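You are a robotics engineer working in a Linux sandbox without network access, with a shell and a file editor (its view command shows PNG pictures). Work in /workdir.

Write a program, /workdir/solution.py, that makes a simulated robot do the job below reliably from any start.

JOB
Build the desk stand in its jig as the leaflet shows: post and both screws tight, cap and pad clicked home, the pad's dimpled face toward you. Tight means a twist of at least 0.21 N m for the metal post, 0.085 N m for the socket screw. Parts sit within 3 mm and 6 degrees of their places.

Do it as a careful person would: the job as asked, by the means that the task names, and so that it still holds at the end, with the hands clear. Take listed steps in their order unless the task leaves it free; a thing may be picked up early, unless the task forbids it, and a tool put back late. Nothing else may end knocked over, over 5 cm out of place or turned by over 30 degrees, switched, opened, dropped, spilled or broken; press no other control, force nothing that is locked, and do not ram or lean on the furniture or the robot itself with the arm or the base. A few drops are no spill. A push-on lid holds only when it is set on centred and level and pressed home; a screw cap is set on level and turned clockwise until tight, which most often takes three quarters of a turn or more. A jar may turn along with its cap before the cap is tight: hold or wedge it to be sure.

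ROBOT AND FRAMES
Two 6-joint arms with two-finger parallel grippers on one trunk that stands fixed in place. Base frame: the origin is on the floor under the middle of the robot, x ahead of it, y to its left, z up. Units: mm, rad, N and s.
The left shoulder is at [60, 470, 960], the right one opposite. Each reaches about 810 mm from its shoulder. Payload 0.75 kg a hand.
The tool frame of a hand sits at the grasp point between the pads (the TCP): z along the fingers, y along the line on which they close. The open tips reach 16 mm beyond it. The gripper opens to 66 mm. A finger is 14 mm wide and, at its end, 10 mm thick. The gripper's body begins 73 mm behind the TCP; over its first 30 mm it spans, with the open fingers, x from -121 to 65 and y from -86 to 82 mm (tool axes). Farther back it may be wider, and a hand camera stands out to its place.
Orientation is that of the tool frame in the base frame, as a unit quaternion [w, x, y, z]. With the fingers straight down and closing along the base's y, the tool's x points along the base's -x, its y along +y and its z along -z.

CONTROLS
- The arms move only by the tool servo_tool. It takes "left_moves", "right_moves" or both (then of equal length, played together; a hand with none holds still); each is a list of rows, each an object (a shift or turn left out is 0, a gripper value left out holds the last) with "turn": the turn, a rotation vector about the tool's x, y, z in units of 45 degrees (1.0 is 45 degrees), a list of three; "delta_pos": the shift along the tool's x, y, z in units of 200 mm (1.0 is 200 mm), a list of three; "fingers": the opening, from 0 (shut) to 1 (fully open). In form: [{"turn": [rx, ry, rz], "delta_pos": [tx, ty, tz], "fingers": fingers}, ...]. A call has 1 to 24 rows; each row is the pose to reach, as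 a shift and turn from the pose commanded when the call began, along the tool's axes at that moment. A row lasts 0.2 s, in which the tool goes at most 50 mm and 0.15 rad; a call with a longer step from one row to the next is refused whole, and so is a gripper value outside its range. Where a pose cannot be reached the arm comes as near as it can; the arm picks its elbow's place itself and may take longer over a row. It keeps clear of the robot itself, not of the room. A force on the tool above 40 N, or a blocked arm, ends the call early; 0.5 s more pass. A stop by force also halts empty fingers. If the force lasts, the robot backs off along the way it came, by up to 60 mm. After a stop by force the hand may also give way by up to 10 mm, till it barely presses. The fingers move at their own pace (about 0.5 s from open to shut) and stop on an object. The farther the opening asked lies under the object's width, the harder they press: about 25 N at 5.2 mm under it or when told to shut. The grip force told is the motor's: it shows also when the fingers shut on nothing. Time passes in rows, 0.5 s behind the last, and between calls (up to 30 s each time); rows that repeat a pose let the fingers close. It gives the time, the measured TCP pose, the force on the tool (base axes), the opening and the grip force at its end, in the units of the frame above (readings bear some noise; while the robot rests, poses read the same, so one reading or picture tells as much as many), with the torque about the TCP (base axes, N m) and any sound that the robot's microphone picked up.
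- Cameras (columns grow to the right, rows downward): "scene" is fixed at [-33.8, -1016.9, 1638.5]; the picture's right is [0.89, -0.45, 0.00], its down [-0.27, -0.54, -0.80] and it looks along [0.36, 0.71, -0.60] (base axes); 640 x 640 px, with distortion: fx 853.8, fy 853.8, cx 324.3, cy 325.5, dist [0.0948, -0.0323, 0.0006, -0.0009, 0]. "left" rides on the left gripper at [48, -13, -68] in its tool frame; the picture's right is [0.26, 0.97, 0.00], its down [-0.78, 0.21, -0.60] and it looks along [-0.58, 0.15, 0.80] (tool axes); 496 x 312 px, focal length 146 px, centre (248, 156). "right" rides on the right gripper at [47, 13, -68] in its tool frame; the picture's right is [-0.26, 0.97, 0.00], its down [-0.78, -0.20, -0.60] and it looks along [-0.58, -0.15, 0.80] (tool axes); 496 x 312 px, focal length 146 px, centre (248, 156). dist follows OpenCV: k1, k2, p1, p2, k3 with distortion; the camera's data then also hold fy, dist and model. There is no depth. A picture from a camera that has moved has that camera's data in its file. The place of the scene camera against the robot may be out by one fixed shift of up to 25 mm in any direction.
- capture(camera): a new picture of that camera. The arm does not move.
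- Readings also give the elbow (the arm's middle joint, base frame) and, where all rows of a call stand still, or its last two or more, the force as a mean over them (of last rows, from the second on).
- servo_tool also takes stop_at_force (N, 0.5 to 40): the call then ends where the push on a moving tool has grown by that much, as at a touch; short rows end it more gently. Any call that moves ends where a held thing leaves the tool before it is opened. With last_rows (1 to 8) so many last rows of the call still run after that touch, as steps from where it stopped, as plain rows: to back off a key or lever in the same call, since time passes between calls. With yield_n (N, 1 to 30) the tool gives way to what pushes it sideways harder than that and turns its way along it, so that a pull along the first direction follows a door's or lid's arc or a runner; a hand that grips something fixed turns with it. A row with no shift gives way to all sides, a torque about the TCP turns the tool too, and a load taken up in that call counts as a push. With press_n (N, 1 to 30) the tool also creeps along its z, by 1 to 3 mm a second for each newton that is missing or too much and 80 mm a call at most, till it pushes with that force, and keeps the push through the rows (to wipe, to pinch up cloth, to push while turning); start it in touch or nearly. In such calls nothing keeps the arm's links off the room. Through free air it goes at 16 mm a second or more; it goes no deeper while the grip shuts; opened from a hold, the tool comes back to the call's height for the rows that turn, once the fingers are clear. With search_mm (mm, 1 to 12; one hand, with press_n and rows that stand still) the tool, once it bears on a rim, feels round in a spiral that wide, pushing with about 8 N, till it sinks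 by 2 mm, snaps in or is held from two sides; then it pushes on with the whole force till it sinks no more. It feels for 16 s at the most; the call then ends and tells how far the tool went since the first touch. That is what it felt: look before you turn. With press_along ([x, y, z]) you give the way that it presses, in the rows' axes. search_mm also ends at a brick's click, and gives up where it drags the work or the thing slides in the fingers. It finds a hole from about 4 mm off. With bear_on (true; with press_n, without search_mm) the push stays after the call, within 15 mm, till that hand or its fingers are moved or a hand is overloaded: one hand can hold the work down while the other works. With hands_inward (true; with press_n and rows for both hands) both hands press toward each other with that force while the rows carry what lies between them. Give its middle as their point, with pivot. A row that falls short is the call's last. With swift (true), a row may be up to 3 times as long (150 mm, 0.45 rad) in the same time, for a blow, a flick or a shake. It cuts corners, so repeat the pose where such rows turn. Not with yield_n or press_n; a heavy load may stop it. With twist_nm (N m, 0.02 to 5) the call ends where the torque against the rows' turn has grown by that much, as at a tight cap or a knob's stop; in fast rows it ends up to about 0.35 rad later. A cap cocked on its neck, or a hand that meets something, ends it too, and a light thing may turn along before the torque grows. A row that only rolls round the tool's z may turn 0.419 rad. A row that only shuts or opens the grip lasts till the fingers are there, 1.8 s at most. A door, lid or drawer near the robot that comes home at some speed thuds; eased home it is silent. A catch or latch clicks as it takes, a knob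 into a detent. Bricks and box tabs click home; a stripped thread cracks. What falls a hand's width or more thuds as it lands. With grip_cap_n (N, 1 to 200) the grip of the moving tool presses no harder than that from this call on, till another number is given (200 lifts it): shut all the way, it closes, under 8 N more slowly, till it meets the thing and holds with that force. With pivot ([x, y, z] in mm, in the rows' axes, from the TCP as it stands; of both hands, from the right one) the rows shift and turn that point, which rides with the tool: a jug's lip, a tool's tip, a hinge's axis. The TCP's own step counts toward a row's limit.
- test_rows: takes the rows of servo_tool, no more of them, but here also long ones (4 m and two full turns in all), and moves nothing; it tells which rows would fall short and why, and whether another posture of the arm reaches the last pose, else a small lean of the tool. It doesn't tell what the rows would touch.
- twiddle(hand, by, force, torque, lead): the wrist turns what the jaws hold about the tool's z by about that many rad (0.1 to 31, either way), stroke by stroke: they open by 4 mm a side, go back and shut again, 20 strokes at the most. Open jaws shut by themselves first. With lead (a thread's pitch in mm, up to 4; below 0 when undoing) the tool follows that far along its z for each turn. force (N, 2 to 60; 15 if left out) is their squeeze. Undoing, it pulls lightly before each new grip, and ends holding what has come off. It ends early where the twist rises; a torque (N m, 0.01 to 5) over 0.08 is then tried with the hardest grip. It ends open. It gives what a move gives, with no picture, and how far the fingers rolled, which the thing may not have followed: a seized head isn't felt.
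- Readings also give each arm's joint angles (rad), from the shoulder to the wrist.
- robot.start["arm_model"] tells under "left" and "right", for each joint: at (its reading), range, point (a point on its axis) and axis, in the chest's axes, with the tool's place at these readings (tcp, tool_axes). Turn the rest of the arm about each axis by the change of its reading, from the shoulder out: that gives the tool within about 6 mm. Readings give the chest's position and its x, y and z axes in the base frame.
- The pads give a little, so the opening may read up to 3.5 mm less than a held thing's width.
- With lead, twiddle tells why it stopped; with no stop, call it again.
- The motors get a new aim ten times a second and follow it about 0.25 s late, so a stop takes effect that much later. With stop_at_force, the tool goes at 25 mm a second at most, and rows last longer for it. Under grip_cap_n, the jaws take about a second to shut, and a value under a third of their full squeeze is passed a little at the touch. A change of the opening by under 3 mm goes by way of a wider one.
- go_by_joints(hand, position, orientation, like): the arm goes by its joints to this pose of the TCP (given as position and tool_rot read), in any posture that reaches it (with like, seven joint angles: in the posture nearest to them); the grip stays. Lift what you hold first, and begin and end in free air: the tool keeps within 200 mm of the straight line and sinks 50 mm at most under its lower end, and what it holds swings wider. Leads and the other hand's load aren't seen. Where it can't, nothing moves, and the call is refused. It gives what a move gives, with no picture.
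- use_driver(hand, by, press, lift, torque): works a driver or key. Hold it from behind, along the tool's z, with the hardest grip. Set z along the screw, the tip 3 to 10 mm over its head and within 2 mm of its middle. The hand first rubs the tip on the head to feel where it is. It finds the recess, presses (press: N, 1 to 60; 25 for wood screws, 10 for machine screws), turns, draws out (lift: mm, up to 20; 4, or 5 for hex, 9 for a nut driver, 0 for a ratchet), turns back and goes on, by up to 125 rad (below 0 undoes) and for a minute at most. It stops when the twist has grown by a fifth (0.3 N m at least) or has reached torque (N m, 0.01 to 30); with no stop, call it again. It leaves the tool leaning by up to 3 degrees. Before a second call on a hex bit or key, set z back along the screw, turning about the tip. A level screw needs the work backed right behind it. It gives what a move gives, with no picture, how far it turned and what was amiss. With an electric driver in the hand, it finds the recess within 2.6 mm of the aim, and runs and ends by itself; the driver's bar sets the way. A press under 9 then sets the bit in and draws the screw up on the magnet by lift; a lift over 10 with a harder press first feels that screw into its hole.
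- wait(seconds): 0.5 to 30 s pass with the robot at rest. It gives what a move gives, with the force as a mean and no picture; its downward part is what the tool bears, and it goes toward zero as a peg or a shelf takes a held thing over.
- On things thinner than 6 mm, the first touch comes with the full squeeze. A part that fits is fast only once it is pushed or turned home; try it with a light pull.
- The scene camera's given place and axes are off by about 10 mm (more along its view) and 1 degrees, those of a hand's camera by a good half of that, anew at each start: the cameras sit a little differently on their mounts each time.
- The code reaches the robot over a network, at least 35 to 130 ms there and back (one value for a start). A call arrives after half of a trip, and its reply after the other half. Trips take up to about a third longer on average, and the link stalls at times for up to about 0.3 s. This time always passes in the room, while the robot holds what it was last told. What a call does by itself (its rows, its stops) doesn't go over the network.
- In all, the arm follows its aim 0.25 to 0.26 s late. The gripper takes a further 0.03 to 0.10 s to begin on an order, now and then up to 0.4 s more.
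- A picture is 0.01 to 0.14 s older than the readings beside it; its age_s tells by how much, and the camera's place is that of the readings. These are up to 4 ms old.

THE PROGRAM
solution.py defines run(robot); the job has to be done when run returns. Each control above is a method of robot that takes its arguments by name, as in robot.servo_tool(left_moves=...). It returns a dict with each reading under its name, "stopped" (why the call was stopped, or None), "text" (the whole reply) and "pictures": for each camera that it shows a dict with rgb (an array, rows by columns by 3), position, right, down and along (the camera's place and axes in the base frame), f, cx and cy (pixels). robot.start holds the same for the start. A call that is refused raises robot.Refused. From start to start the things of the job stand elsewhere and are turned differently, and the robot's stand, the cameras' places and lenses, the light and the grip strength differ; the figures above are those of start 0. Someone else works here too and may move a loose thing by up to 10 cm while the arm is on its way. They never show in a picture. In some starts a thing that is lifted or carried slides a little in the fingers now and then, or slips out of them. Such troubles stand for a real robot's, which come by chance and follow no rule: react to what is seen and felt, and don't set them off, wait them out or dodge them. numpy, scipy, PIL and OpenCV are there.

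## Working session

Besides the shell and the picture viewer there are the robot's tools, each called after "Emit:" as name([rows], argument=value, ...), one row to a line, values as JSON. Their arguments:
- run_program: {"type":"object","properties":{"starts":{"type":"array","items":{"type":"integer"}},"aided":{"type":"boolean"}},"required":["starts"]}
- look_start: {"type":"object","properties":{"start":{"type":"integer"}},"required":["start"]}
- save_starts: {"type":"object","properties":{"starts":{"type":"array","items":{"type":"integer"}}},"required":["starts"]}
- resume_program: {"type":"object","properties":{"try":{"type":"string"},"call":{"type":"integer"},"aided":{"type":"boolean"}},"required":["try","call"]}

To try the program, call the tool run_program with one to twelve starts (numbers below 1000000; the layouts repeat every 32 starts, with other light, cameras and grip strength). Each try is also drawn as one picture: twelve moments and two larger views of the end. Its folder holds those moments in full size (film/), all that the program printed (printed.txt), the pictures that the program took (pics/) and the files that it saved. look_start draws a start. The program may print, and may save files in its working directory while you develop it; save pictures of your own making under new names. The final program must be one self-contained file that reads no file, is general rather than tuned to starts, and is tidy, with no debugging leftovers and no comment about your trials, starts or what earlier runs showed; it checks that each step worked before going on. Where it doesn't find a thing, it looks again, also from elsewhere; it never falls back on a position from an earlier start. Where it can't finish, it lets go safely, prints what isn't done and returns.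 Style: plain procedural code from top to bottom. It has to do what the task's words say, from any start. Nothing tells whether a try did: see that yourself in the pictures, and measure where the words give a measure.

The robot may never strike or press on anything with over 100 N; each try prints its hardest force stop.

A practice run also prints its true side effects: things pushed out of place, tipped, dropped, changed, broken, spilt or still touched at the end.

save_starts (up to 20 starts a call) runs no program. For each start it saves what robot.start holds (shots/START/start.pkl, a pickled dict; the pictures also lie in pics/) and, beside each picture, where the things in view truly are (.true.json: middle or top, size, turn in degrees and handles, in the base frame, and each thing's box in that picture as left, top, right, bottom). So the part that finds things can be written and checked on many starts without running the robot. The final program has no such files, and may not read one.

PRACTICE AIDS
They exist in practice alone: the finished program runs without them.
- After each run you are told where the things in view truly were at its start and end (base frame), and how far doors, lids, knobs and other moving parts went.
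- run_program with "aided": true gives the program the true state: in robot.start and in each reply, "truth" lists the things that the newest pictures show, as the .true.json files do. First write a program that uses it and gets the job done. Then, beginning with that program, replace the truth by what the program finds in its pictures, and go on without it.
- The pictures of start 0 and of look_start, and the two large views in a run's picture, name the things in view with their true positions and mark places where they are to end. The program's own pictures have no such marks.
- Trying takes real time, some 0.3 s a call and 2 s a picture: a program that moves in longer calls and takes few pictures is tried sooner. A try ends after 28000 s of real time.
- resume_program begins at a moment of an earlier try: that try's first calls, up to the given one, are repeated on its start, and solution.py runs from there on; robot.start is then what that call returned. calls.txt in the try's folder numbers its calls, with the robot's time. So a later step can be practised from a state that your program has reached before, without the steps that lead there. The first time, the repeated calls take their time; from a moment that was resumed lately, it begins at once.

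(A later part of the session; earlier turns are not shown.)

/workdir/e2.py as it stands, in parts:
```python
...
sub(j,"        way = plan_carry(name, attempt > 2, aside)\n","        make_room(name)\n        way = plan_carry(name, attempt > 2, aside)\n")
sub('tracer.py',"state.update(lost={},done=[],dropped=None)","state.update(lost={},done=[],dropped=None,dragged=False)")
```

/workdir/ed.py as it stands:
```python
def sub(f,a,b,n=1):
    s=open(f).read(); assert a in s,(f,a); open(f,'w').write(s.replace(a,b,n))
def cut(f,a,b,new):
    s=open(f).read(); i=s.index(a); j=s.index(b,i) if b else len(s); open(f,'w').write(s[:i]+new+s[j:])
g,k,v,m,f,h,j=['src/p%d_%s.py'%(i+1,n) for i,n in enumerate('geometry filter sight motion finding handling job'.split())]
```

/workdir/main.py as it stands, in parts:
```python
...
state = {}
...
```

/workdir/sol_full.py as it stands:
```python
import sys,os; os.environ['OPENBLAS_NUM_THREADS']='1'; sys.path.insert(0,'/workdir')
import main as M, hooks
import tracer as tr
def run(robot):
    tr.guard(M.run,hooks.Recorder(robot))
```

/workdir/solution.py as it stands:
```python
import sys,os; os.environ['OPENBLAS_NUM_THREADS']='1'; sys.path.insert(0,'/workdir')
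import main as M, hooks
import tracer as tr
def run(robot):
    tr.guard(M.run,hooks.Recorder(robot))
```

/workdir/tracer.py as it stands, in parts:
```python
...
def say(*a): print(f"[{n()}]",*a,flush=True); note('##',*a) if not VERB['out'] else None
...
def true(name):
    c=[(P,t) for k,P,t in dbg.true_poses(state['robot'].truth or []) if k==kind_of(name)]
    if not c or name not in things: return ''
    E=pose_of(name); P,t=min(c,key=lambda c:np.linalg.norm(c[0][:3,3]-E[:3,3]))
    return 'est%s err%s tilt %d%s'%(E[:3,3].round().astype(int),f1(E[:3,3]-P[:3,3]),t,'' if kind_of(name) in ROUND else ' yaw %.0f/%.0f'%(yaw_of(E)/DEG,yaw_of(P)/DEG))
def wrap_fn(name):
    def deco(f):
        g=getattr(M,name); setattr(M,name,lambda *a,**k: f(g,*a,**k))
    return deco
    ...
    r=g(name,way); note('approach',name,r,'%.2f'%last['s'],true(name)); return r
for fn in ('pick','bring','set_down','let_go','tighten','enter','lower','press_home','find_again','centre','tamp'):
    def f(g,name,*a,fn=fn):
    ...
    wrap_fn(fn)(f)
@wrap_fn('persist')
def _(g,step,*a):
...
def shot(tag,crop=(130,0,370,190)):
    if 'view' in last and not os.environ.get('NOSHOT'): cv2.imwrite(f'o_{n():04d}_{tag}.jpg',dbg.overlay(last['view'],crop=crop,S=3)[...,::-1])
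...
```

```bash
cd /workdir; python - <<'EOF'
from ed import *
sub('tracer.py',"@wrap_fn('persist')","""@wrap_fn('make_room')
def _(g,name):
    was=state['dragged']; g(name)
    if state['dragged']!=was: say('DRAGGED for',name,true('pad'),true('rack')); shot('drag')
@wrap_fn('persist')""")
sub('tracer.py',"'centre','tamp')","'centre','tamp','insert')")
EOF
cat smoke.py; cat /tmp/sol_smoke.py; cp /tmp/sol_smoke.py solution.py; time python smoke.py 5000 1500 2>&1 | tail -30; cp sol_full.py solution.py
```

```text
"""dev only: runs solution.py on a kinematic dummy to catch plain errors"""
import os,sys,pickle,io,contextlib,traceback,time
os.environ['OPENBLAS_NUM_THREADS']='1'
import numpy as np, main as M
from main import *
class Stop(BaseException): pass
class Dummy:
    class Refused(Exception): pass
    def __init__(s,limit):
        s.start=pickle.load(open('/workdir/shots/0/start.pkl','rb')); s.n=0; s.limit=limit; s.gap={h:66. for h in HANDS}; s.T=None
    def init(s):
        if s.T is None: s.q={h:state['joints'][h].copy() for h in HANDS}; s.T={h:chain(h,s.q[h])[0] for h in HANDS}
    def go(s,h,T):
        s.T[h]=T; a=joints_for(h,T); lag,band=friction(s.q[h]); s.q[h]=np.clip(s.q[h],a+lag-band,a+lag+band)
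    def reply(s):
        s.n+=1
        if s.n>s.limit: raise Stop
        r={'stopped':None,'text':'','time':0,'truth':[],'heard':'snap' if M.held_by('left') in CLICKED and M.clicks_due(M.held_by('left'))>0 or M.held_by('right') in CLICKED and M.clicks_due(M.held_by('right'))>0 else 'pop' if s.n==900 else 'snap' if s.n>915 and M.clicks_due()>0 and sys._getframe(7).f_code.co_name in('press_home','sink','_') else ''}
        for h in HANDS:
            T=chain(h,s.q[h])[0]; r.update({h+'_position':list(T[:3,3]),h+'_tool_rot':list(np.roll(Rotation.from_matrix(T[:3,:3]).as_quat(),1)),h+'_force':[0,0,0],h+'_moment':[0,0,.4],h+'_finger_gap':s.gap[h],h+'_gripper_force':25,h+'_joint angles':list(np.insert(s.q[h],2,0))})
        return r
    def servo_tool(s,**k):
        s.init()
        for h in HANDS:
            T0=s.T[h]
            for w in k.get(h+'_moves',[]):
                s.go(h,T0@from_twist(np.r_[np.array(w.get('delta_pos',[0,0,0]))*200,np.array(w.get('turn',[0,0,0]))*45*DEG]))
                if 'fingers' in w: s.gap[h]=w['fingers']*66 or state.get('width',20)
        return s.reply()
    def go_by_joints(s,hand,position,orientation,like=None):
        s.init(); s.go(hand,frame(Rotation.from_quat(np.roll(orientation,-1)).as_matrix(),position)); return s.reply()
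    def wait(s,seconds): s.init(); return s.reply()
    def capture(s,camera):
        s.init(); s.n+=1; p=dict(s.start['pictures'][camera]); C=chain(camera,s.q[camera])[0]@state['mount'][camera]
        p.update(rgb=np.full_like(p['rgb'],120),position=C[:3,3],right=C[:3,0],down=C[:3,1],along=C[:3,2]); return {'pictures':{camera:p},'stopped':None}
os.environ['NOSHOT']='1'
if len(sys.argv)<4: M.track=lambda *a,**k:{'support':.6}; M.backing=lambda *a:.6; M.is_pale=lambda *a:True
import solution
os.makedirs('/tmp/smoke',exist_ok=True); os.chdir('/tmp/smoke'); out=io.StringIO(); t=time.time()
try:
    with contextlib.redirect_stdout(out): solution.run(Dummy(int(sys.argv[1]) if len(sys.argv)>1 else 400))
except Stop: pass
except Exception: traceback.print_exc(limit=-3)
print(out.getvalue()[-int(sys.argv[2]) if len(sys.argv)>2 else -300:],'%.0f s'%(time.time()-t))
import sys,os,pickle; os.environ['OPENBLAS_NUM_THREADS']='1'; sys.path.insert(0,'/workdir')
import main as M, hooks
import tracer as tr
def run(robot):
    s,t=pickle.load(open('/tmp/sv_039_start%s.pkl'%os.environ.get('ST','0'),'rb')); M.state.update(s); M.things.update(t); M.state['robot']=hooks.Recorder(robot,0)
    tr.CAP['troubles']=40
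    M.state['reply']['time']=0
    if os.environ.get('LIE'):
        for n in ('post','sleeve','screw1','screw2'):
            P=M.pose_of(n); M.put_loose(n,M.at(*P[:3,3],float(os.environ['LIE']))@M.LYING[M.kind_of(n)])
    def f():
        M.persist(M.clear_jig)
        M.build(M.SEATS)
        M.persist(M.withdraw)
    tr.guard(f)
Traceback (most recent call last):
  File "/workdir/main.py", line 2124, in take
    make_room(name)
    ~~~~~~~~~^^^^^^
  File "/workdir/tracer.py", line 29, in <lambda>
    g=getattr(M,name); setattr(M,name,lambda *a,**k: f(g,*a,**k))
                                                     ~^^^^^^^^^^
  File "/workdir/tracer.py", line 128, in _
    was=state['dragged']; g(name)
        ~~~~~^^^^^^^^^^^
KeyError: 'dragged'
 0 s
real	0m0.531s
user	0m0.468s
sys	0m0.053s
```

```bash
cd /workdir; sed -i "s/M.state.update(s); M.things/M.state.update(dragged=False,dropped=None,lost={},done=[]); M.state.update(s); M.things/" /tmp/sol_smoke.py; cp /tmp/sol_smoke.py sol_smoke.py; sed -i "s/M.is_pale=/M.has_its_tone=/" smoke.py; cp /tmp/sol_smoke.py solution.py; ls /tmp/sv_*; time python smoke.py 5000 1500 2>&1 | tail -30; cp sol_full.py solution.py
```

```text
/tmp/sv_039_start0.pkl
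/tmp/sv_039_start1.pkl
/tmp/sv_039_start10.pkl
/tmp/sv_039_start11.pkl
/tmp/sv_039_start2.pkl
/tmp/sv_039_start3.pkl
/tmp/sv_039_start4.pkl
/tmp/sv_039_start5.pkl
/tmp/sv_039_start6.pkl
/tmp/sv_039_start7.pkl
/tmp/sv_039_start8.pkl
/tmp/sv_039_start9.pkl
/tmp/sv_040_start12.pkl
/tmp/sv_040_start13.pkl
/tmp/sv_040_start14.pkl
/tmp/sv_040_start15.pkl
/tmp/sv_040_start16.pkl
/tmp/sv_040_start17.pkl
/tmp/sv_040_start18.pkl
/tmp/sv_040_start19.pkl
/tmp/sv_040_start20.pkl
/tmp/sv_040_start21.pkl
[812] Trouble: the screw1 did not come tight
[1363] Trouble: the screw2 did not come tight
 29 s
real	0m29.774s
user	0m29.701s
sys	0m0.292s
```

```bash
cd /workdir; python - <<'EOF'
from ed import *
sub('sol_smoke.py',"open('/tmp/sv_039_start%s.pkl'%os.environ.get('ST','0'),'rb')","open(__import__('glob').glob('/tmp/sv_0*_start%s.pkl'%os.environ.get('ST','0'))[0],'rb')")
EOF
cp sol_smoke.py solution.py; (ST=12 python smoke.py 5000 1500 2>&1 | tail -12) & (ST=2 LIE=1 python smoke.py 6000 1500 2>&1 | tail -12); wait; cp sol_full.py solution.py; cp main.py m043.py
```

```text
    g=getattr(M,name); setattr(M,name,lambda *a,**k: f(g,*a,**k))
                                                     ~^^^^^^^^^^
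  File "/workdir/tracer.py", line 134, in _
    r=g(step,*a); save(a[0] if a else step.__name__+(state['built'][-1] if step is M.secure else '')); return r
  File "/workdir/main.py", line 2182, in persist
    raise RuntimeError('gave up')
RuntimeError: gave up
[184] Trouble: no grip reaches the post
[184] Trouble: no grip reaches the post
[184] Trouble: no grip reaches the post
[184] Trouble: no grip reaches the post
 11 s
[832] Trouble: the screw1 did not come tight
[895] DRAGGED for holder  
[1355] Trouble: the screw2 did not come tight
 32 s
```

```bash
cd /workdir; cat solution.py; nohup sh -c 'for i in $(seq 1 70); do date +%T; top -b -n 1 | head -22 | tail -20; sleep 60; done' > /tmp/top.log 2>&1 &
sleep 1
```

```text
import sys,os; os.environ['OPENBLAS_NUM_THREADS']='1'; sys.path.insert(0,'/workdir')
import main as M, hooks
import tracer as tr
def run(robot):
    tr.guard(M.run,hooks.Recorder(robot))
```

Emit:
run_program(starts=[12,13,18,62,63,15,42,33,54,60], aided=true)

```text
start 12: the program ran to its end; ended at 1623 s after 1284 calls; force stops 0; side effects: none; picture: runs/043_start12/film.png
truly, at the start (base frame, mm): foot plate middle [309.0, 89.0, 776.0], turned -147.0 degrees; steel weight middle [491.0, 230.0, 769.0], turned -120.0 degrees; steel weight middle [443.0, 148.0, 769.0], turned -120.0 degrees; base dome middle [323.0, 249.0, 766.0], turned 16.0 degrees; grip sleeve middle [640.0, 169.0, 790.0], turned 105.0 degrees; arm collar middle [284.0, -380.0, 765.0], turned 77.0 degrees; swivel arm middle [379.0, -349.0, 766.0], turned -127.0 degrees; pad holder middle [649.0, -388.0, 766.0], turned 150.0 degrees; nylon washer middle [481.0, -27.0, 767.0], turned -77.0 degrees; brass cup washer middle [500.0, -111.0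, 769.0], turned -77.0 degrees; nylon washer middle [490.0, -69.0, 767.0], turned -77.0 degrees; brass cup washer middle [509.0, -153.0, 769.0], turned -77.0 degrees; metal post middle [282.0, -36.0, 805.0], turned 107.0 degrees; post cap middle [378.0, -492.0, 757.0], turned 101.0 degrees; sample charging pad middle [544.0, -403.0, 820.0], turned -91.0 degrees; socket screw middle [405.0, -109.0, 767.0], turned -2.0 degrees
truly, at the end (base frame, mm): foot plate middle [359.0, -45.0, 784.0], turned -90.0 degrees; base dome middle [366.0, -45.0, 778.0], turned 17.0 degrees; grip sleeve middle [366.0, -44.0, 835.0], turned 70.0 degrees; arm collar middle [364.0, -65.0, 892.0], turned -95.0 degrees; swivel arm middle [363.0, -138.0, 908.0], turned -87.0 degrees; pad holder middle [649.0, -388.0, 766.0], turned 150.0 degrees; nylon washer middle [361.0, -93.0, 890.0], turned -70.0 degrees; brass cup washer middle [361.0, -94.0, 908.0], turned -67.0 degrees; nylon washer middle [366.0, -182.0, 907.0], turned -48.0 degrees; brass cup washer middle [508.0, -153.0, 769.0], turned -76.0 degrees; metal post middle [365.0, -45.0, 850.0], turned 108.0 degrees; post cap middle [366.0, -44.0, 906.0], turned 163.0 degrees; sample charging pad middle [544.0, -403.0, 820.0], turned -91.0 degrees; socket screw middle [361.0, -94.0, 908.0], turned 58.0 degrees; socket screw middle [471.0, 32.0, 759.0], turned 74.0 degrees; bottom shell middle [335.0, -609.0, 771.0], turned 0.0 degrees
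[1185] Trouble: an arm was stopped
[1230] Trouble: an arm was stopped
[1262] Trouble: an arm was stopped
[1279] Trouble: an arm was stopped
[1279] Not done: screw1, holder, cup2, screw2, pad

start 13: the program ran to its end; ended at 2006 s after 1515 calls; force stops 0; side effects: none; picture: runs/043_start13/film.png
truly, at the start (base frame, mm): foot plate middle [373.0, 36.0, 776.0], turned -37.0 degrees; steel weight middle [516.0, 189.0, 769.0], turned -85.0 degrees; steel weight middle [525.0, 94.0, 769.0], turned -85.0 degrees; base dome middle [399.0, 222.0, 766.0], turned -2.0 degrees; grip sleeve middle [700.0, 145.0, 790.0], turned -47.0 degrees; arm collar middle [349.0, -351.0, 765.0], turned -16.0 degrees; swivel arm middle [429.0, -406.0, 766.0], turned -86.0 degrees; pad holder middle [664.0, -437.0, 766.0], turned 54.0 degrees; nylon washer middle [566.0, -20.0, 767.0], turned -92.0 degrees; brass cup washer middle [564.0, -106.0, 769.0], turned -92.0 degrees; nylon washer middle [565.0, -63.0, 767.0], turned -92.0 degrees; brass cup washer middle [563.0, -149.0, 769.0], turned -92.0 degrees; metal post middle [624.0, 118.0, 805.0], turned 28.0 degrees; post cap middle [425.0, -519.0, 757.0], turned -74.0 degrees; sample charging pad middle [577.0, -486.0, 820.0], turned -94.0 degrees; socket screw middle [354.0, -427.0, 759.0], turned 161.0 degrees
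truly, at the end (base frame, mm): foot plate middle [410.0, -95.0, 784.0], turned -90.0 degrees; base dome middle [415.0, -95.0, 778.0], turned -153.0 degrees; grip sleeve middle [415.0, -95.0, 835.0], turned -72.0 degrees; arm collar middle [415.0, -115.0, 892.0], turned -91.0 degrees; swivel arm middle [415.0, -189.0, 908.0], turned -90.0 degrees; pad holder middle [415.0, -250.0, 924.0], turned -90.0 degrees; nylon washer middle [414.0, -145.0, 890.0], turned 132.0 degrees; brass cup washer middle [414.0, -145.0, 908.0], turned -68.0 degrees; nylon washer middle [415.0, -233.0, 907.0], turned 68.0 degrees; brass cup washer middle [415.0, -233.0, 925.0], turned -64.0 degrees; metal post middle [416.0, -95.0, 850.0], turned -19.0 degrees; post cap middle [416.0, -95.0, 904.0], turned 5.0 degrees; sample charging pad middle [415.0, -267.0, 981.0], turned -90.0 degrees; socket screw middle [415.0, -145.0, 908.0], turned -171.0 degrees; socket screw middle [415.0, -233.0, 925.0], turned 66.0 degrees; hex key middle [480.0, -463.0, 770.0], turned -94.0 degrees
[1089] DRAGGED for holder est[ 538 -491  759] err(-2.9 -6.6 -0.1) tilt 0 yaw -95/-94 
[1116] Trouble: the fingers missed the holder

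start 18: the program ran to its end; ended at 2025 s after 1684 calls; force stops 0; side effects: none; picture: runs/043_start18/film.png
truly, at the start (base frame, mm): foot plate middle [367.0, 81.0, 776.0], turned 121.0 degrees; steel weight middle [517.0, 227.0, 769.0], turned -90.0 degrees; steel weight middle [517.0, 132.0, 769.0], turned -90.0 degrees; base dome middle [398.0, 276.0, 766.0], turned -135.0 degrees; grip sleeve middle [565.0, 313.0, 790.0], turned -169.0 degrees; arm collar middle [352.0, -315.0, 765.0], turned 51.0 degrees; swivel arm middle [452.0, -435.0, 766.0], turned 96.0 degrees; pad holder middle [671.0, -385.0, 766.0], turned 56.0 degrees; nylon washer middle [524.0, 17.0, 767.0], turned -77.0 degrees; brass cup washer middle [543.0, -67.0, 769.0], turned -77.0 degrees; nylon washer middle [533.0, -25.0, 767.0], turned -77.0 degrees; brass cup washer middle [552.0, -109.0, 769.0], turned -77.0 degrees; metal post middle [640.0, 217.0, 805.0], turned -23.0 degrees; post cap middle [378.0, -488.0, 757.0], turned 16.0 degrees; sample charging pad middle [592.0, -398.0, 820.0], turned -86.0 degrees; socket screw middle [398.0, -116.0, 767.0], turned -173.0 degrees
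truly, at the end (base frame, mm): foot plate middle [409.0, -45.0, 784.0], turned -90.0 degrees; base dome middle [415.0, -46.0, 778.0], turned -165.0 degrees; grip sleeve middle [415.0, -45.0, 835.0], turned 142.0 degrees; arm collar middle [414.0, -66.0, 892.0], turned -94.0 degrees; swivel arm middle [413.0, -140.0, 908.0], turned -88.0 degrees; pad holder middle [415.0, -201.0, 924.0], turned -91.0 degrees; nylon washer middle [412.0, -96.0, 890.0], turned -78.0 degrees; brass cup washer middle [412.0, -95.0, 908.0], turned -75.0 degrees; nylon washer middle [415.0, -184.0, 907.0], turned -79.0 degrees; brass cup washer middle [415.0, -184.0, 925.0], turned -50.0 degrees; post cap middle [415.0, -45.0, 904.0], turned 84.0 degrees; sample charging pad middle [415.0, -218.0, 981.0], turned -90.0 degrees; socket screw middle [412.0, -95.0, 908.0], turned -123.0 degrees; socket screw middle [415.0, -184.0, 925.0], turned 132.0 degrees; bottom shell middle [385.0, -609.0, 771.0], turned 0.0 degrees; blue test lead middle [426.0, 470.0, 752.0]
[1266] DRAGGED for holder est[ 553 -393  759] err(-5.3 6.7 -0.2) tilt 0 yaw -85/-86 
[1281] Trouble: the fingers missed the holder

start 62: the program ran to its end; ended at 1477 s after 1175 calls; force stops 0; side effects: none; picture: runs/043_start62/film.png
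truly, at the start (base frame, mm): foot plate middle [396.0, 128.0, 776.0], turned 50.0 degrees; steel weight middle [515.0, 225.0, 769.0], turned -90.0 degrees; steel weight middle [515.0, 130.0, 769.0], turned -90.0 degrees; base dome middle [391.0, 301.0, 766.0], turned -178.0 degrees; grip sleeve middle [629.0, 277.0, 790.0], turned -164.0 degrees; arm collar middle [407.0, -370.0, 765.0], turned 45.0 degrees; swivel arm middle [545.0, -231.0, 766.0], turned 22.0 degrees; pad holder middle [748.0, -332.0, 766.0], turned 98.0 degrees; nylon washer middle [570.0, 55.0, 767.0], turned -90.0 degrees; brass cup washer middle [570.0, -31.0, 769.0], turned -90.0 degrees; nylon washer middle [570.0, 12.0, 767.0], turned -90.0 degrees; brass cup washer middle [570.0, -74.0, 769.0], turned -90.0 degrees; metal post middle [544.0, 304.0, 805.0], turned 124.0 degrees; post cap middle [343.0, -501.0, 757.0], turned 151.0 degrees; sample charging pad middle [598.0, -393.0, 820.0], turned -91.0 degrees; socket screw middle [481.0, 23.0, 759.0], turned 128.0 degrees
truly, at the end (base frame, mm): foot plate middle [409.0, -45.0, 784.0], turned -90.0 degrees; base dome middle [416.0, -45.0, 778.0], turned 153.0 degrees; grip sleeve middle [415.0, -45.0, 835.0], turned 154.0 degrees; arm collar middle [414.0, -66.0, 892.0], turned -92.0 degrees; swivel arm middle [414.0, -139.0, 908.0], turned -89.0 degrees; pad holder middle [748.0, -332.0, 766.0], turned 98.0 degrees; nylon washer middle [413.0, -95.0, 890.0], turned -102.0 degrees; brass cup washer middle [413.0, -95.0, 908.0], turned -78.0 degrees; nylon washer middle [415.0, -184.0, 907.0], turned -101.0 degrees; brass cup washer middle [569.0, -74.0, 769.0], turned -89.0 degrees; post cap middle [415.0, -45.0, 905.0], turned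 -136.0 degrees; sample charging pad middle [562.0, -394.0, 820.0], turned -91.0 degrees; socket screw middle [481.0, 23.0, 759.0], turned 128.0 degrees; socket screw middle [413.0, -95.0, 908.0], turned -31.0 degrees; bottom shell middle [385.0, -609.0, 771.0], turned 0.0 degrees; blue test lead middle [426.0, 470.0, 752.0]
[1172] DRAGGED for holder est[ 568 -395  759] err(6.2 -1.5 0.5) tilt 0 yaw -91/-91 
[1172] Trouble: no grip reaches the holder
[1174] Trouble: no grip reaches the holder
[1174] Trouble: no grip reaches the holder
[1174] Trouble: no grip reaches the holder
[1174] Not done: holder, cup2, screw2, pad

start 63: the program ran to its end; ended at 1657 s after 1124 calls; force stops 0; side effects: none; picture: runs/043_start63/film.png
truly, at the start (base frame, mm): foot plate middle [366.0, 197.0, 776.0], turned -90.0 degrees; steel weight middle [492.0, 271.0, 769.0], turned -91.0 degrees; steel weight middle [490.0, 176.0, 769.0], turned -91.0 degrees; base dome middle [359.0, 318.0, 766.0], turned 24.0 degrees; grip sleeve middle [534.0, 357.0, 790.0], turned 86.0 degrees; arm collar middle [319.0, -339.0, 765.0], turned 22.0 degrees; swivel arm middle [416.0, -280.0, 766.0], turned -92.0 degrees; pad holder middle [506.0, -205.0, 766.0], turned -87.0 degrees; nylon washer middle [527.0, 74.0, 767.0], turned -95.0 degrees; brass cup washer middle [519.0, -12.0, 769.0], turned -95.0 degrees; nylon washer middle [523.0, 31.0, 767.0], turned -95.0 degrees; brass cup washer middle [515.0, -55.0, 769.0], turned -95.0 degrees; metal post middle [602.0, 223.0, 805.0], turned 29.0 degrees; post cap middle [325.0, -443.0, 757.0], turned -40.0 degrees; sample charging pad middle [548.0, -355.0, 820.0], turned -93.0 degrees; socket screw middle [382.0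, -60.0, 767.0], turned 105.0 degrees
truly, at the end (base frame, mm): foot plate middle [359.0, 5.0, 784.0], turned -90.0 degrees; base dome middle [365.0, 5.0, 778.0], turned 9.0 degrees; grip sleeve middle [365.0, 5.0, 835.0], turned 42.0 degrees; arm collar middle [366.0, -15.0, 892.0], turned -89.0 degrees; swivel arm middle [366.0, -90.0, 908.0], turned -91.0 degrees; pad holder middle [506.0, -205.0, 766.0], turned -87.0 degrees; brass cup washer middle [367.0, -45.0, 908.0], turned -90.0 degrees; nylon washer middle [519.0, 36.0, 767.0], turned -120.0 degrees; brass cup washer middle [515.0, -55.0, 769.0], turned -95.0 degrees; post cap middle [366.0, 5.0, 905.0], turned 18.0 degrees; sample charging pad middle [548.0, -355.0, 820.0], turned -93.0 degrees; socket screw middle [273.0, -424.0, 759.0], turned -30.0 degrees; socket screw middle [616.0, -327.0, 759.0], turned -151.0 degrees; fastener board middle [517.0, -31.0, 761.0], turned -95.0 degrees; leaflet middle [694.0, -60.0, 883.0], turned -90.0 degrees; weight board middle [490.0, 223.0, 761.0], turned -91.0 degrees
[753] Trouble: the arm slipped out
[1012] Trouble: the nylon2 is not to be seen
[1121] Trouble: the nylon2 is not to be seen
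enough time 1124 11

start 15: the program ran to its end; ended at 1691 s after 1180 calls; force stops 0; side effects: none; picture: runs/043_start15/film.png
truly, at the start (base frame, mm): foot plate middle [385.0, 124.0, 776.0], turned 39.0 degrees; steel weight middle [525.0, 275.0, 769.0], turned -65.0 degrees; steel weight middle [566.0, 189.0, 769.0], turned -65.0 degrees; base dome middle [405.0, 290.0, 766.0], turned -80.0 degrees; grip sleeve middle [706.0, 227.0, 790.0], turned -151.0 degrees; arm collar middle [426.0, -376.0, 765.0], turned 27.0 degrees; swivel arm middle [578.0, -201.0, 766.0], turned 147.0 degrees; pad holder middle [734.0, -374.0, 766.0], turned 79.0 degrees; nylon washer middle [591.0, 99.0, 767.0], turned -96.0 degrees; brass cup washer middle [582.0, 13.0, 769.0], turned -96.0 degrees; nylon washer middle [587.0, 56.0, 767.0], turned -96.0 degrees; brass cup washer middle [578.0, -30.0, 769.0], turned -96.0 degrees; metal post middle [463.0, 379.0, 805.0], turned 95.0 degrees; post cap middle [317.0, -323.0, 757.0], turned -55.0 degrees; sample charging pad middle [593.0, -354.0, 820.0], turned -91.0 degrees; socket screw middle [363.0, -234.0, 759.0], turned 8.0 degrees
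truly, at the end (base frame, mm): foot plate middle [423.0, 10.0, 787.0], turned -106.0 degrees; base dome middle [429.0, 9.0, 782.0], turned -142.0 degrees; grip sleeve middle [426.0, 8.0, 838.0], turned 162.0 degrees; arm collar middle [420.0, -12.0, 895.0], turned -97.0 degrees; swivel arm middle [414.0, -86.0, 909.0], turned -91.0 degrees; pad holder middle [734.0, -374.0, 766.0], turned 79.0 degrees; brass cup washer middle [416.0, -41.0, 910.0], turned -105.0 degrees; nylon washer middle [582.0, 61.0, 767.0], turned -124.0 degrees; post cap middle [422.0, 8.0, 908.0], turned 114.0 degrees; sample charging pad middle [593.0, -354.0, 820.0], turned -91.0 degrees; socket screw middle [363.0, -234.0, 759.0], turned 8.0 degrees; bottom shell middle [385.0, -559.0, 771.0], turned 0.0 degrees; green test lead middle [426.0, 432.0, 752.0]; blue test lead middle [426.0, 520.0, 752.0]; bottom shell middle [485.0, -559.0, 771.0], turned 0.0 degrees; purple test lead middle [426.0, 608.0, 752.0]
[287] Trouble: the post slipped out
[1052] Trouble: the nylon2 is not to be seen
[1159] Trouble: the nylon2 is not to be seen
enough time 1180 11

start 42: the program ran to its end; ended at 1551 s after 1295 calls; force stops 0; side effects: none; picture: runs/043_start42/film.png
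truly, at the start (base frame, mm): foot plate middle [405.0, 108.0, 776.0], turned -74.0 degrees; steel weight middle [522.0, 235.0, 769.0], turned -86.0 degrees; steel weight middle [528.0, 140.0, 769.0], turned -86.0 degrees; base dome middle [404.0, 269.0, 766.0], turned -99.0 degrees; grip sleeve middle [652.0, 262.0, 790.0], turned 140.0 degrees; arm collar middle [351.0, -291.0, 765.0], turned -36.0 degrees; swivel arm middle [445.0, -382.0, 766.0], turned -93.0 degrees; pad holder middle [574.0, -255.0, 766.0], turned -166.0 degrees; nylon washer middle [572.0, 58.0, 767.0], turned -97.0 degrees; brass cup washer middle [561.0, -27.0, 769.0], turned -97.0 degrees; nylon washer middle [567.0, 16.0, 767.0], turned -97.0 degrees; brass cup washer middle [556.0, -70.0, 769.0], turned -97.0 degrees; metal post middle [611.0, 174.0, 805.0], turned -154.0 degrees; post cap middle [369.0, -484.0, 757.0], turned 93.0 degrees; sample charging pad middle [587.0, -409.0, 820.0], turned -93.0 degrees; socket screw middle [321.0, 28.0, 759.0], turned 26.0 degrees
truly, at the end (base frame, mm): foot plate middle [409.0, -45.0, 784.0], turned -90.0 degrees; base dome middle [415.0, -45.0, 778.0], turned -133.0 degrees; grip sleeve middle [416.0, -45.0, 835.0], turned 96.0 degrees; arm collar middle [414.0, -66.0, 892.0], turned -93.0 degrees; swivel arm middle [414.0, -140.0, 908.0], turned -88.0 degrees; pad holder middle [574.0, -255.0, 766.0], turned -166.0 degrees; brass cup washer middle [413.0, -96.0, 908.0], turned -69.0 degrees; nylon washer middle [415.0, -185.0, 907.0], turned -1.0 degrees; brass cup washer middle [556.0, -69.0, 769.0], turned -97.0 degrees; post cap middle [415.0, -45.0, 906.0], turned 156.0 degrees; sample charging pad middle [587.0, -409.0, 820.0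], turned -93.0 degrees; socket screw middle [413.0, -96.0, 908.0], turned -7.0 degrees; socket screw middle [446.0, -190.0, 767.0], turned 34.0 degrees; bottom shell middle [385.0, -609.0, 771.0], turned 0.0 degrees; blue test lead middle [426.0, 470.0, 752.0]; green test lead middle [426.0, 382.0, 752.0]
[1072] Trouble: the fingers missed the screw1
[1100] Trouble: the fingers missed the screw1
[1121] Trouble: the fingers missed the screw1
[1290] Trouble: an arm was stopped
[1290] Not done: screw1, holder, cup2, screw2, pad

start 33: the program ran to its end; ended at 858 s after 449 calls; force stops 0; side effects: none; picture: runs/043_start33/film.png
truly, at the start (base frame, mm): foot plate middle [339.0, 169.0, 776.0], turned -68.0 degrees; steel weight middle [465.0, 275.0, 769.0], turned -90.0 degrees; steel weight middle [465.0, 180.0, 769.0], turned -90.0 degrees; base dome middle [330.0, 329.0, 766.0], turned -5.0 degrees; grip sleeve middle [551.0, 328.0, 790.0], turned -49.0 degrees; arm collar middle [641.0, -362.0, 765.0], turned 5.0 degrees; swivel arm middle [343.0, -348.0, 766.0], turned -75.0 degrees; pad holder middle [349.0, -254.0, 766.0], turned 178.0 degrees; nylon washer middle [528.0, 54.0, 767.0], turned -98.0 degrees; nylon washer middle [522.0, 11.0, 767.0], turned -98.0 degrees; brass cup washer middle [510.0, -74.0, 769.0], turned -98.0 degrees; metal post middle [456.0, 114.0, 805.0], turned -79.0 degrees; post cap middle [309.0, -455.0, 757.0], turned -96.0 degrees; sample charging pad middle [550.0, -345.0, 820.0], turned -90.0 degrees; socket screw middle [524.0, -226.0, 759.0], turned -45.0 degrees; socket screw middle [266.0, 40.0, 759.0], turned 51.0 degrees
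truly, at the end (base frame, mm): foot plate middle [360.0, 5.0, 784.0], turned -90.0 degrees; steel weight middle [366.0, 5.0, 765.0], turned -103.0 degrees; steel weight middle [366.0, 5.0, 771.0], turned -78.0 degrees; base dome middle [330.0, 329.0, 766.0], turned -5.0 degrees; grip sleeve middle [551.0, 328.0, 790.0], turned -49.0 degrees; arm collar middle [641.0, -362.0, 765.0], turned 5.0 degrees; swivel arm middle [343.0, -348.0, 766.0], turned -75.0 degrees; pad holder middle [349.0, -254.0, 766.0], turned 178.0 degrees; nylon washer middle [528.0, 54.0, 767.0], turned -98.0 degrees; brass cup washer middle [516.0, -31.0, 769.0], turned -98.0 degrees; nylon washer middle [522.0, 11.0, 767.0], turned -98.0 degrees; brass cup washer middle [510.0, -74.0, 769.0], turned -98.0 degrees; metal post middle [456.0, 114.0, 805.0], turned -79.0 degrees; post cap middle [309.0, -455.0, 757.0], turned -96.0 degrees; sample charging pad middle [550.0, -345.0, 820.0], turned -90.0 degrees; socket screw middle [524.0, -226.0, 759.0], turned -45.0 degrees
[231] Trouble: the weight2 slipped out
enough time 449 2

start 54: the program ran to its end; ended at 2083 s after 1738 calls; force stops 0; side effects: none; picture: runs/043_start54/film.png
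truly, at the start (base frame, mm): foot plate middle [388.0, 115.0, 776.0], turned -72.0 degrees; steel weight middle [524.0, 225.0, 769.0], turned -87.0 degrees; steel weight middle [529.0, 130.0, 769.0], turned -87.0 degrees; base dome middle [390.0, 269.0, 766.0], turned 102.0 degrees; grip sleeve middle [726.0, 273.0, 790.0], turned -154.0 degrees; arm collar middle [352.0, -310.0, 765.0], turned 18.0 degrees; swivel arm middle [446.0, -345.0, 766.0], turned 98.0 degrees; pad holder middle [349.0, -441.0, 766.0], turned -124.0 degrees; nylon washer middle [573.0, 44.0, 767.0], turned -85.0 degrees; brass cup washer middle [582.0, -42.0, 769.0], turned -85.0 degrees; nylon washer middle [577.0, 1.0, 767.0], turned -85.0 degrees; brass cup washer middle [586.0, -85.0, 769.0], turned -85.0 degrees; metal post middle [488.0, 317.0, 805.0], turned -72.0 degrees; post cap middle [519.0, -257.0, 757.0], turned -17.0 degrees; sample charging pad middle [592.0, -397.0, 820.0], turned -93.0 degrees; socket screw middle [498.0, -110.0, 759.0], turned -168.0 degrees
truly, at the end (base frame, mm): foot plate middle [409.0, -44.0, 784.0], turned -89.0 degrees; base dome middle [415.0, -44.0, 778.0], turned 74.0 degrees; grip sleeve middle [415.0, -44.0, 835.0], turned 161.0 degrees; arm collar middle [415.0, -64.0, 892.0], turned -91.0 degrees; swivel arm middle [415.0, -138.0, 908.0], turned -90.0 degrees; pad holder middle [415.0, -199.0, 924.0], turned -90.0 degrees; nylon washer middle [414.0, -93.0, 890.0], turned -98.0 degrees; brass cup washer middle [414.0, -94.0, 908.0], turned 8.0 degrees; nylon washer middle [415.0, -182.0, 907.0], turned -83.0 degrees; brass cup washer middle [415.0, -182.0, 925.0], turned -96.0 degrees; post cap middle [415.0, -44.0, 904.0], turned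 14.0 degrees; sample charging pad middle [415.0, -215.0, 981.0], turned -90.0 degrees; socket screw middle [414.0, -94.0, 908.0], turned -153.0 degrees; socket screw middle [415.0, -182.0, 925.0], turned 14.0 degrees; bottom shell middle [385.0, -609.0, 771.0], turned 0.0 degrees; blue test lead middle [426.0, 470.0, 752.0]
[1002] Trouble: the fingers missed the screw1
[1023] Trouble: the fingers missed the screw1
[1044] Trouble: the fingers missed the screw1

start 60: the program ran to its end; ended at 1882 s after 1521 calls; force stops 0; side effects: none; picture: runs/043_start60/film.png
truly, at the start (base frame, mm): foot plate middle [338.0, 48.0, 776.0], turned 16.0 degrees; steel weight middle [476.0, 179.0, 769.0], turned -101.0 degrees; steel weight middle [458.0, 86.0, 769.0], turned -101.0 degrees; base dome middle [338.0, 205.0, 766.0], turned -115.0 degrees; grip sleeve middle [606.0, 219.0, 790.0], turned 107.0 degrees; arm collar middle [319.0, -376.0, 765.0], turned -63.0 degrees; swivel arm middle [396.0, -410.0, 766.0], turned -93.0 degrees; pad holder middle [550.0, -543.0, 766.0], turned -3.0 degrees; nylon washer middle [487.0, -15.0, 767.0], turned -87.0 degrees; brass cup washer middle [491.0, -101.0, 769.0], turned -87.0 degrees; nylon washer middle [489.0, -58.0, 767.0], turned -87.0 degrees; brass cup washer middle [493.0, -144.0, 769.0], turned -87.0 degrees; metal post middle [617.0, 125.0, 805.0], turned -114.0 degrees; post cap middle [628.0, -495.0, 757.0], turned -124.0 degrees; sample charging pad middle [538.0, -399.0, 820.0], turned -100.0 degrees; socket screw middle [560.0, -245.0, 759.0], turned 15.0 degrees
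truly, at the end (base frame, mm): foot plate middle [359.0, -95.0, 784.0], turned -90.0 degrees; base dome middle [366.0, -95.0, 778.0], turned 65.0 degrees; grip sleeve middle [365.0, -95.0, 835.0], turned 82.0 degrees; arm collar middle [365.0, -116.0, 892.0], turned -91.0 degrees; swivel arm middle [364.0, -189.0, 908.0], turned -89.0 degrees; pad holder middle [365.0, -250.0, 924.0], turned -90.0 degrees; nylon washer middle [364.0, -145.0, 890.0], turned 76.0 degrees; brass cup washer middle [363.0, -145.0, 908.0], turned -61.0 degrees; nylon washer middle [365.0, -234.0, 907.0], turned -71.0 degrees; brass cup washer middle [365.0, -234.0, 925.0], turned -62.0 degrees; metal post middle [365.0, -95.0, 850.0], turned -163.0 degrees; post cap middle [365.0, -95.0, 904.0], turned -62.0 degrees; sample charging pad middle [365.0, -267.0, 981.0], turned -90.0 degrees; socket screw middle [364.0, -145.0, 908.0], turned -141.0 degrees; socket screw middle [365.0, -234.0, 925.0], turned -120.0 degrees; purple test lead middle [376.0, 508.0, 752.0]
```

```bash
cd /workdir; sed -n 1,22p /tmp/top.log; sed -n 420,442p /tmp/top.log; cat tt.sh part.sh; cat mp.py
```

```text
00:46:07
%Cpu(s):  0.0 us,  0.0 sy,  0.0 ni,100.0 id,  0.0 wa,  0.0 hi,  0.0 si,  0.0 st 
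MiB Mem :   3987.3 total,   3495.2 free,    389.1 used,    357.6 buff/cache     
MiB Swap:      0.0 total,      0.0 free,      0.0 used.   3598.1 avail Mem 

  PID USER      PR  NI    VIRT    RES    SHR S  %CPU  %MEM     TIME+ COMMAND
    1 root      10 -10   69916  14604   9904 S   0.0   0.4   3:41.41 process_a+
    2 root      20   0       0      0      0 S   0.0   0.0   0:00.00 kthreadd
    3 root      20   0       0      0      0 S   0.0   0.0   0:00.00 pool_work+
    4 root       0 -20       0      0      0 I   0.0   0.0   0:00.00 kworker/R+
    5 root       0 -20       0      0      0 I   0.0   0.0   0:00.00 kworker/R+
    6 root       0 -20       0      0      0 I   0.0   0.0   0:00.00 kworker/R+
    7 root       0 -20       0      0      0 I   0.0   0.0   0:00.00 kworker/R+
    8 root       0 -20       0      0      0 I   0.0   0.0   0:00.00 kworker/R+
   10 root       0 -20       0      0      0 I   0.0   0.0   0:00.22 kworker/0+
   13 root       0 -20       0      0      0 I   0.0   0.0   0:00.00 kworker/R+
   14 root      20   0       0      0      0 S   0.0   0.0   0:00.77 ksoftirqd+
   15 root      20   0       0      0      0 I   0.0   0.0   0:05.75 rcu_preem+
   16 root      20   0       0      0      0 S   0.0   0.0   0:00.00 rcu_exp_p+
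   17 root      20   0       0      0      0 S   0.0   0.0   0:00.00 rcu_exp_g+
   18 root      rt   0       0      0      0 S   0.0   0.0   0:00.21 migration+
00:47:07
   14 root      20   0       0      0      0 S   0.0   0.0   0:00.78 ksoftirqd+
01:06:12
%Cpu(s):  7.7 us,  2.6 sy,  0.0 ni, 89.7 id,  0.0 wa,  0.0 hi,  0.0 si,  0.0 st 
MiB Mem :   3987.3 total,   1488.9 free,   2081.7 used,    681.2 buff/cache     
MiB Swap:      0.0 total,      0.0 free,      0.0 used.   1905.6 avail Mem 

  PID USER      PR  NI    VIRT    RES    SHR S  %CPU  %MEM     TIME+ COMMAND
 7696 agent     20   0   19048  15440   8752 S   4.9   0.4   0:05.49 python3.13
 7705 agent     20   0   18948  15280   8768 S   4.9   0.4   0:04.69 python3.13
 7750 agent     20   0   19204  15632   8796 S   4.9   0.4   0:04.70 python3.13
    1 root      10 -10   81244  23208   9904 S   0.0   0.6   3:53.95 process_a+
    2 root      20   0       0      0      0 S   0.0   0.0   0:00.00 kthreadd
    3 root      20   0       0      0      0 S   0.0   0.0   0:00.00 pool_work+
    4 root       0 -20       0      0      0 I   0.0   0.0   0:00.00 kworker/R+
    5 root       0 -20       0      0      0 I   0.0   0.0   0:00.00 kworker/R+
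    6 root       0 -20       0      0      0 I   0.0   0.0   0:00.00 kworker/R+
    7 root       0 -20       0      0      0 I   0.0   0.0   0:00.00 kworker/R+
    8 root       0 -20       0      0      0 I   0.0   0.0   0:00.00 kworker/R+
   10 root       0 -20       0      0      0 I   0.0   0.0   0:00.23 kworker/0+
   13 root       0 -20       0      0      0 I   0.0   0.0   0:00.00 kworker/R+
   14 root      20   0       0      0      0 S   0.0   0.0   0:00.78 ksoftirqd+
   15 root      20   0       0      0      0 I   0.0   0.0   0:06.04 rcu_preem+
01:07:12
#!/bin/bash
# tt.sh RUN FROM TO [all]: trace lines
awk -v a=${2:-0} -v b=${3:-99999} 'match($0,/\[[0-9]+\]/){n=substr($0,RSTART+1,RLENGTH-2)+0} n>=a&&n<=b' runs/$1/trace.txt | if [ -z "$4" ]; then grep -v "^\[[0-9]*\]   \| CK "; else cat; fi | cut -c1-${W:-190}
#!/bin/bash
# part.sh RUN PART [all]: trace of one part's step
python - "$@" <<'P' | cut -c1-${W:-175}
import sys,re
run,part=sys.argv[1:3]; L=open(f'/workdir/runs/{run}/trace.txt').read().split('\n'); blocks=[[]]
for l in L:
    blocks[-1].append(l)
    if ' CK ' in l and 'hover' not in l: blocks.append([])
b=next((b for b in blocks if b and f' CK {part} ' in b[-1]),blocks[-1])
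for l in b:
    if len(sys.argv)>3 or not re.match(r'\[\d+\]   ',l) and ' CK ' not in l: print(l)
P
"""dev only: mp.py RUN:N RUN:N ... pictures from several runs"""
import sys,os; os.environ['OPENBLAS_NUM_THREADS']='1'
import hooks,cv2,numpy as np,functools
crop=eval(os.environ.get('C','(170,20,330,150)')); S=int(os.environ.get('S',3)); out=[]
@functools.lru_cache(1)
def caps(run): return [(n,r) for n,name,k,r in hooks.read_log('runs/'+run) if name=='capture']
for a in sys.argv[1:]:
    if ':' in a: run,a=a.split(':'); run=run if '_' in run else os.environ.get('R','039')+'_start'+run
    m,r=min(caps(run),key=lambda c:abs(c[0]-int(a))); p=list(hooks.with_rgb(0,0,r)['pictures'].values())[0]['rgb']
    p=(255*(p/255)**float(os.environ.get('G',.7))).astype(np.uint8)[crop[1]:crop[3],crop[0]:crop[2]]
    p=cv2.resize(p,None,fx=S,fy=S,interpolation=cv2.INTER_CUBIC); cv2.putText(p,run[9:]+':'+str(m),(5,20),0,.7,(255,0,0),2); out.append(p)
    if 'T' in os.environ: print(run,m,[(t['name'][:9],[round(c) for c in t['centre']],t['tilt'],int(t['yaw'])) for t in r.get('truth') or [] if any(k in t['name'] for k in os.environ['T'].split(','))])
c=min(int(os.environ.get('N',3)),len(out)); out+=[0*out[0]]*(-len(out)%c)
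cv2.imwrite('v/a.png',np.vstack([np.hstack(out[i:i+c]) for i in range(0,len(out),c)])[...,::-1])
```

```bash
cd /workdir; ./tt.sh 043_start12 1000 1290 | cut -c1-260 | head -120
```

```text
[1015] (-4.3 3.2 5.2) lined (-1.1 0.1 8.3) play (0.3 0.4 -0.4 -0.4 -0.4 0.5)
s6:4.9 s3:1.8 [1019] enter screw1 True (-0.5 -0.7 1.5) gap 8.2 est[366 -95 905] err(0.9 -0.4 -0.4) tilt 3
s6:3.5 s4:0.3 [1024] (0.4 -2.5 -2.3) wiggle 3.5: 0.4 (1.5 -3.0 -2.8)
[1024] feed (1.5 -3.0 -2.8)
[1024] insert screw1  (1.5 -3.0 -2.8) gap 8.1 est[368 -98 900] err(-0.0 -1.9 -0.6) tilt 5
[1027] shows_seated screw1 True 0.49 lie(0.3 0.1 -0.2 -1.4 0.4 -150.3) est[367 -95 903] err(-0.3 0.7 1.0) tilt 3
[1027] let_go screw1 True  est[367 -95 903] err(-0.3 0.7 1.0) tilt 3
[1039] stroke 3.03 gap 8.4 F 32 d(1.0 0.5 -0.7) z 913.5 M 0.01 [('arm', [365, -65, 892], 4, -90), ('met', [365, -44, 850], 0, 109), ('soc', [365, -96, 910], 4, -61)]
[1044] stroke 3.02 gap 8.6 F 32 d(1.3 -0.4 -0.7) z 913.5 M 0.00 [('arm', [365, -65, 892], 4, -89), ('met', [365, -44, 850], 0, 109), ('soc', [366, -96, 910], 3, 126)]
[1053] stroke 3.03 gap 8.2 F 32 d(1.2 0.3 -0.4) z 913.3 M -0.02 [('arm', [365, -65, 892], 3, -90), ('met', [365, -44, 850], 0, 109), ('soc', [364, -96, 910], 3, -52)]
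[1062] stroke 3.02 gap 8.2 F 32 d(0.4 0.1 -0.3) z 912.3 M 0.03 [('arm', [365, -65, 892], 4, -91), ('met', [365, -44, 850], 0, 109), ('soc', [364, -96, 909], 4, 133)]
[1070] stroke 3.03 gap 8.4 F 32 d(0.2 1.0 -0.2) z 911.7 M 0.04 [('arm', [364, -65, 892], 4, -92), ('met', [365, -44, 850], 0, 109), ('soc', [363, -96, 909], 4, -45)]
[1078] stroke 3.02 gap 8.6 F 32 d(-0.3 0.8 -0.6) z 911.8 M 0.01 [('arm', [364, -65, 892], 4, -92), ('met', [365, -44, 850], 0, 109), ('soc', [362, -96, 908], 4, 139)]
[1087] stroke 3.02 gap 8.6 F 33 d(-0.6 1.7 -0.6) z 910.7 M 0.03 [('arm', [364, -66, 892], 4, -92), ('met', [365, -45, 850], 0, 109), ('soc', [363, -96, 908], 4, -38)]
[1096] stroke 3.02 gap 8.8 F 32 d(-0.5 1.9 -0.4) z 910.8 M 0.03 [('arm', [364, -66, 892], 4, -93), ('met', [366, -45, 850], 0, 108), ('soc', [362, -97, 907], 4, 144)]
[1108] stroke 3.02 gap 8.3 F 32 d(-0.0 2.2 -0.4) z 911.5 M 0.03 [('arm', [364, -66, 892], 4, -94), ('met', [366, -45, 850], 0, 108), ('soc', [362, -96, 907], 4, -35)]
[1117] stroke 3.03 gap 8.6 F 32 d(-1.0 3.1 0.2) z 911.4 M 0.03 [('arm', [364, -66, 892], 3, -93), ('met', [366, -45, 850], 0, 108), ('soc', [362, -96, 907], 2, 152)]
[1126] stroke 3.02 gap 8.7 F 32 d(-0.8 3.0 0.6) z 911.4 M 0.06 [('arm', [364, -67, 892], 1, -94), ('met', [365, -46, 850], 0, 108), ('soc', [361, -97, 907], 1, -21)]
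[1135] stroke 3.02 gap 7.8 F 32 d(-0.4 3.2 0.4) z 912.4 M 0.03 [('arm', [363, -68, 893], 0, -95), ('met', [365, -46, 851], 1, 108), ('soc', [361, -97, 908], 0, -175)]
[1143] stroke 0.78 gap 7.9 F 32 d(-0.8 0.7 0.2) z 911.8 M 0.08 [('arm', [364, -66, 892], 0, -95), ('met', [365, -45, 850], 0, 108), ('soc', [362, -95, 908], 0, 140)]
[1148] wind_up 0.090 True 0.08 0.07 0.03 0.07 0.15
[1156] stroke 0.78 gap 7.7 F 31 d(-0.8 0.9 -0.1) z 912.9 M 0.18 [('arm', [364, -66, 892], 1, -95), ('met', [365, -45, 850], 0, 108), ('soc', [361, -95, 908], 1, 79)]
[1161] wind_up 0.090 True 0.18 0.19 0.18 0.22 0.20
[1169] stroke 0.80 gap 8.3 F 32 d(-1.5 1.1 -0.1) z 912.5 M 0.00 [('arm', [364, -65, 892], 1, -96), ('met', [366, -45, 850], 0, 108), ('soc', [361, -95, 908], 1, 63)]
[1170] stroke 0.78 gap 8.5 F 31 d(-2.2 2.3 0.1) z 912.4 M 0.11 [('arm', [364, -66, 892], 0, -96), ('met', [366, -45, 850], 0, 108), ('soc', [361, -95, 908], 0, 59)]
[1175] wind_up 0.090 True 0.11 0.10 0.04 -0.04 -0.01
[1183] stroke 0.80 gap 8.4 F 32 d(-1.6 0.4 0.3) z 912.7 M 0.03 [('arm', [365, -65, 893], 1, -96), ('met', [366, -44, 851], 1, 108), ('soc', [362, -94, 908], 1, 58)]
[1184] stroke 0.80 gap 4.6 F 32 d(-4.3 3.2 -0.2) z 912.9 M 0.01 [('arm', [367, -65, 893], 2, -97), ('met', [368, -45, 851], 1, 108), ('soc', [364, -95, 909], 2, 57)]
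[1185] order servo_tool RuntimeError('an arm was stopped') None
[1185] !! Trouble: an arm was stopped
[1200] stroke 0.79 gap 8.5 F 32 d(-0.9 0.4 0.1) z 913.0 M 0.04 [('arm', [364, -66, 892], 1, -96), ('met', [366, -45, 850], 0, 108), ('soc', [361, -95, 908], 1, 58)]
[1201] stroke 0.78 gap 8.6 F 32 d(-2.5 2.0 -0.2) z 913.0 M 0.12 [('arm', [364, -66, 892], 0, -96), ('met', [366, -45, 850], 0, 108), ('soc', [361, -95, 908], 0, 57)]
[1206] wind_up 0.090 True 0.12 0.10 0.03 -0.04 0.04
[1214] stroke 0.79 gap 8.6 F 32 d(-1.2 0.7 -0.3) z 913.1 M 0.07 [('arm', [364, -65, 892], 1, -96), ('met', [366, -45, 850], 0, 108), ('soc', [361, -95, 908], 1, 56)]
[1219] wind_up 0.090 True 0.07 -0.03 0.00 0.09 0.24
[1227] stroke 0.80 gap 8.3 F 32 d(-1.6 0.5 -0.4) z 913.6 M -0.02 [('arm', [364, -65, 892], 0, -96), ('met', [366, -45, 850], 0, 108), ('soc', [361, -95, 908], 0, 57)]
[1228] stroke 0.79 gap 8.6 F 32 d(-2.6 2.3 -0.1) z 913.2 M 0.05 [('arm', [364, -65, 892], 0, -96), ('met', [366, -45, 850], 0, 108), ('soc', [361, -95, 908], 0, 56)]
[1229] stroke 0.78 gap 7.3 F 32 d(-1.8 3.7 0.3) z 913.1 M 0.13 [('arm', [363, -67, 893], 1, -96), ('met', [365, -46, 851], 0, 108), ('soc', [360, -96, 908], 1, 57)]
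[1230] order servo_tool RuntimeError('an arm was stopped') None
[1230] !! Trouble: an arm was stopped
[1246] stroke 0.79 gap 8.3 F 32 d(-1.7 0.9 -0.1) z 913.4 M 0.06 [('arm', [365, -65, 892], 0, -96), ('met', [366, -45, 851], 0, 108), ('soc', [362, -94, 908], 0, 56)]
[1247] stroke 0.78 gap 8.4 F 32 d(-2.2 1.9 -0.2) z 913.3 M 0.15 [('arm', [364, -66, 892], 0, -96), ('met', [366, -45, 850], 0, 108), ('soc', [361, -95, 908], 0, 56)]
[1252] wind_up 0.090 True 0.15 0.12 0.09 0.05 -0.08
[1260] stroke 0.79 gap 8.4 F 32 d(-2.2 -0.0 0.1) z 913.3 M -0.03 [('arm', [365, -65, 893], 1, -97), ('met', [366, -44, 851], 1, 108), ('soc', [362, -94, 908], 1, 56)]
[1261] stroke 0.79 gap 4.5 F 32 d(-4.2 2.9 -0.0) z 913.3 M -0.01 [('arm', [368, -66, 894], 3, -98), ('met', [369, -45, 852], 2, 108), ('soc', [365, -95, 909], 3, 55)]
[1262] order servo_tool RuntimeError('an arm was stopped') None
[1262] !! Trouble: an arm was stopped
[1277] stroke 0.80 gap 8.4 F 32 d(-1.8 -0.2 -0.2) z 913.5 M -0.00 [('arm', [365, -65, 892], 1, -96), ('met', [366, -45, 851], 0, 108), ('soc', [362, -94, 908], 1, 57)]
[1278] stroke 0.80 gap 0.0 F 32 d(-4.3 3.0 0.1) z 913.3 M -0.03 [('arm', [368, -65, 894], 2, -97), ('met', [369, -45, 852], 2, 108), ('soc', [365, -94, 909], 2, 55)]
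[1279] order servo_tool RuntimeError('an arm was stopped') None
[1279] !! Trouble: an arm was stopped
[1279] !! Not done: screw1, holder, cup2, screw2, pad
```

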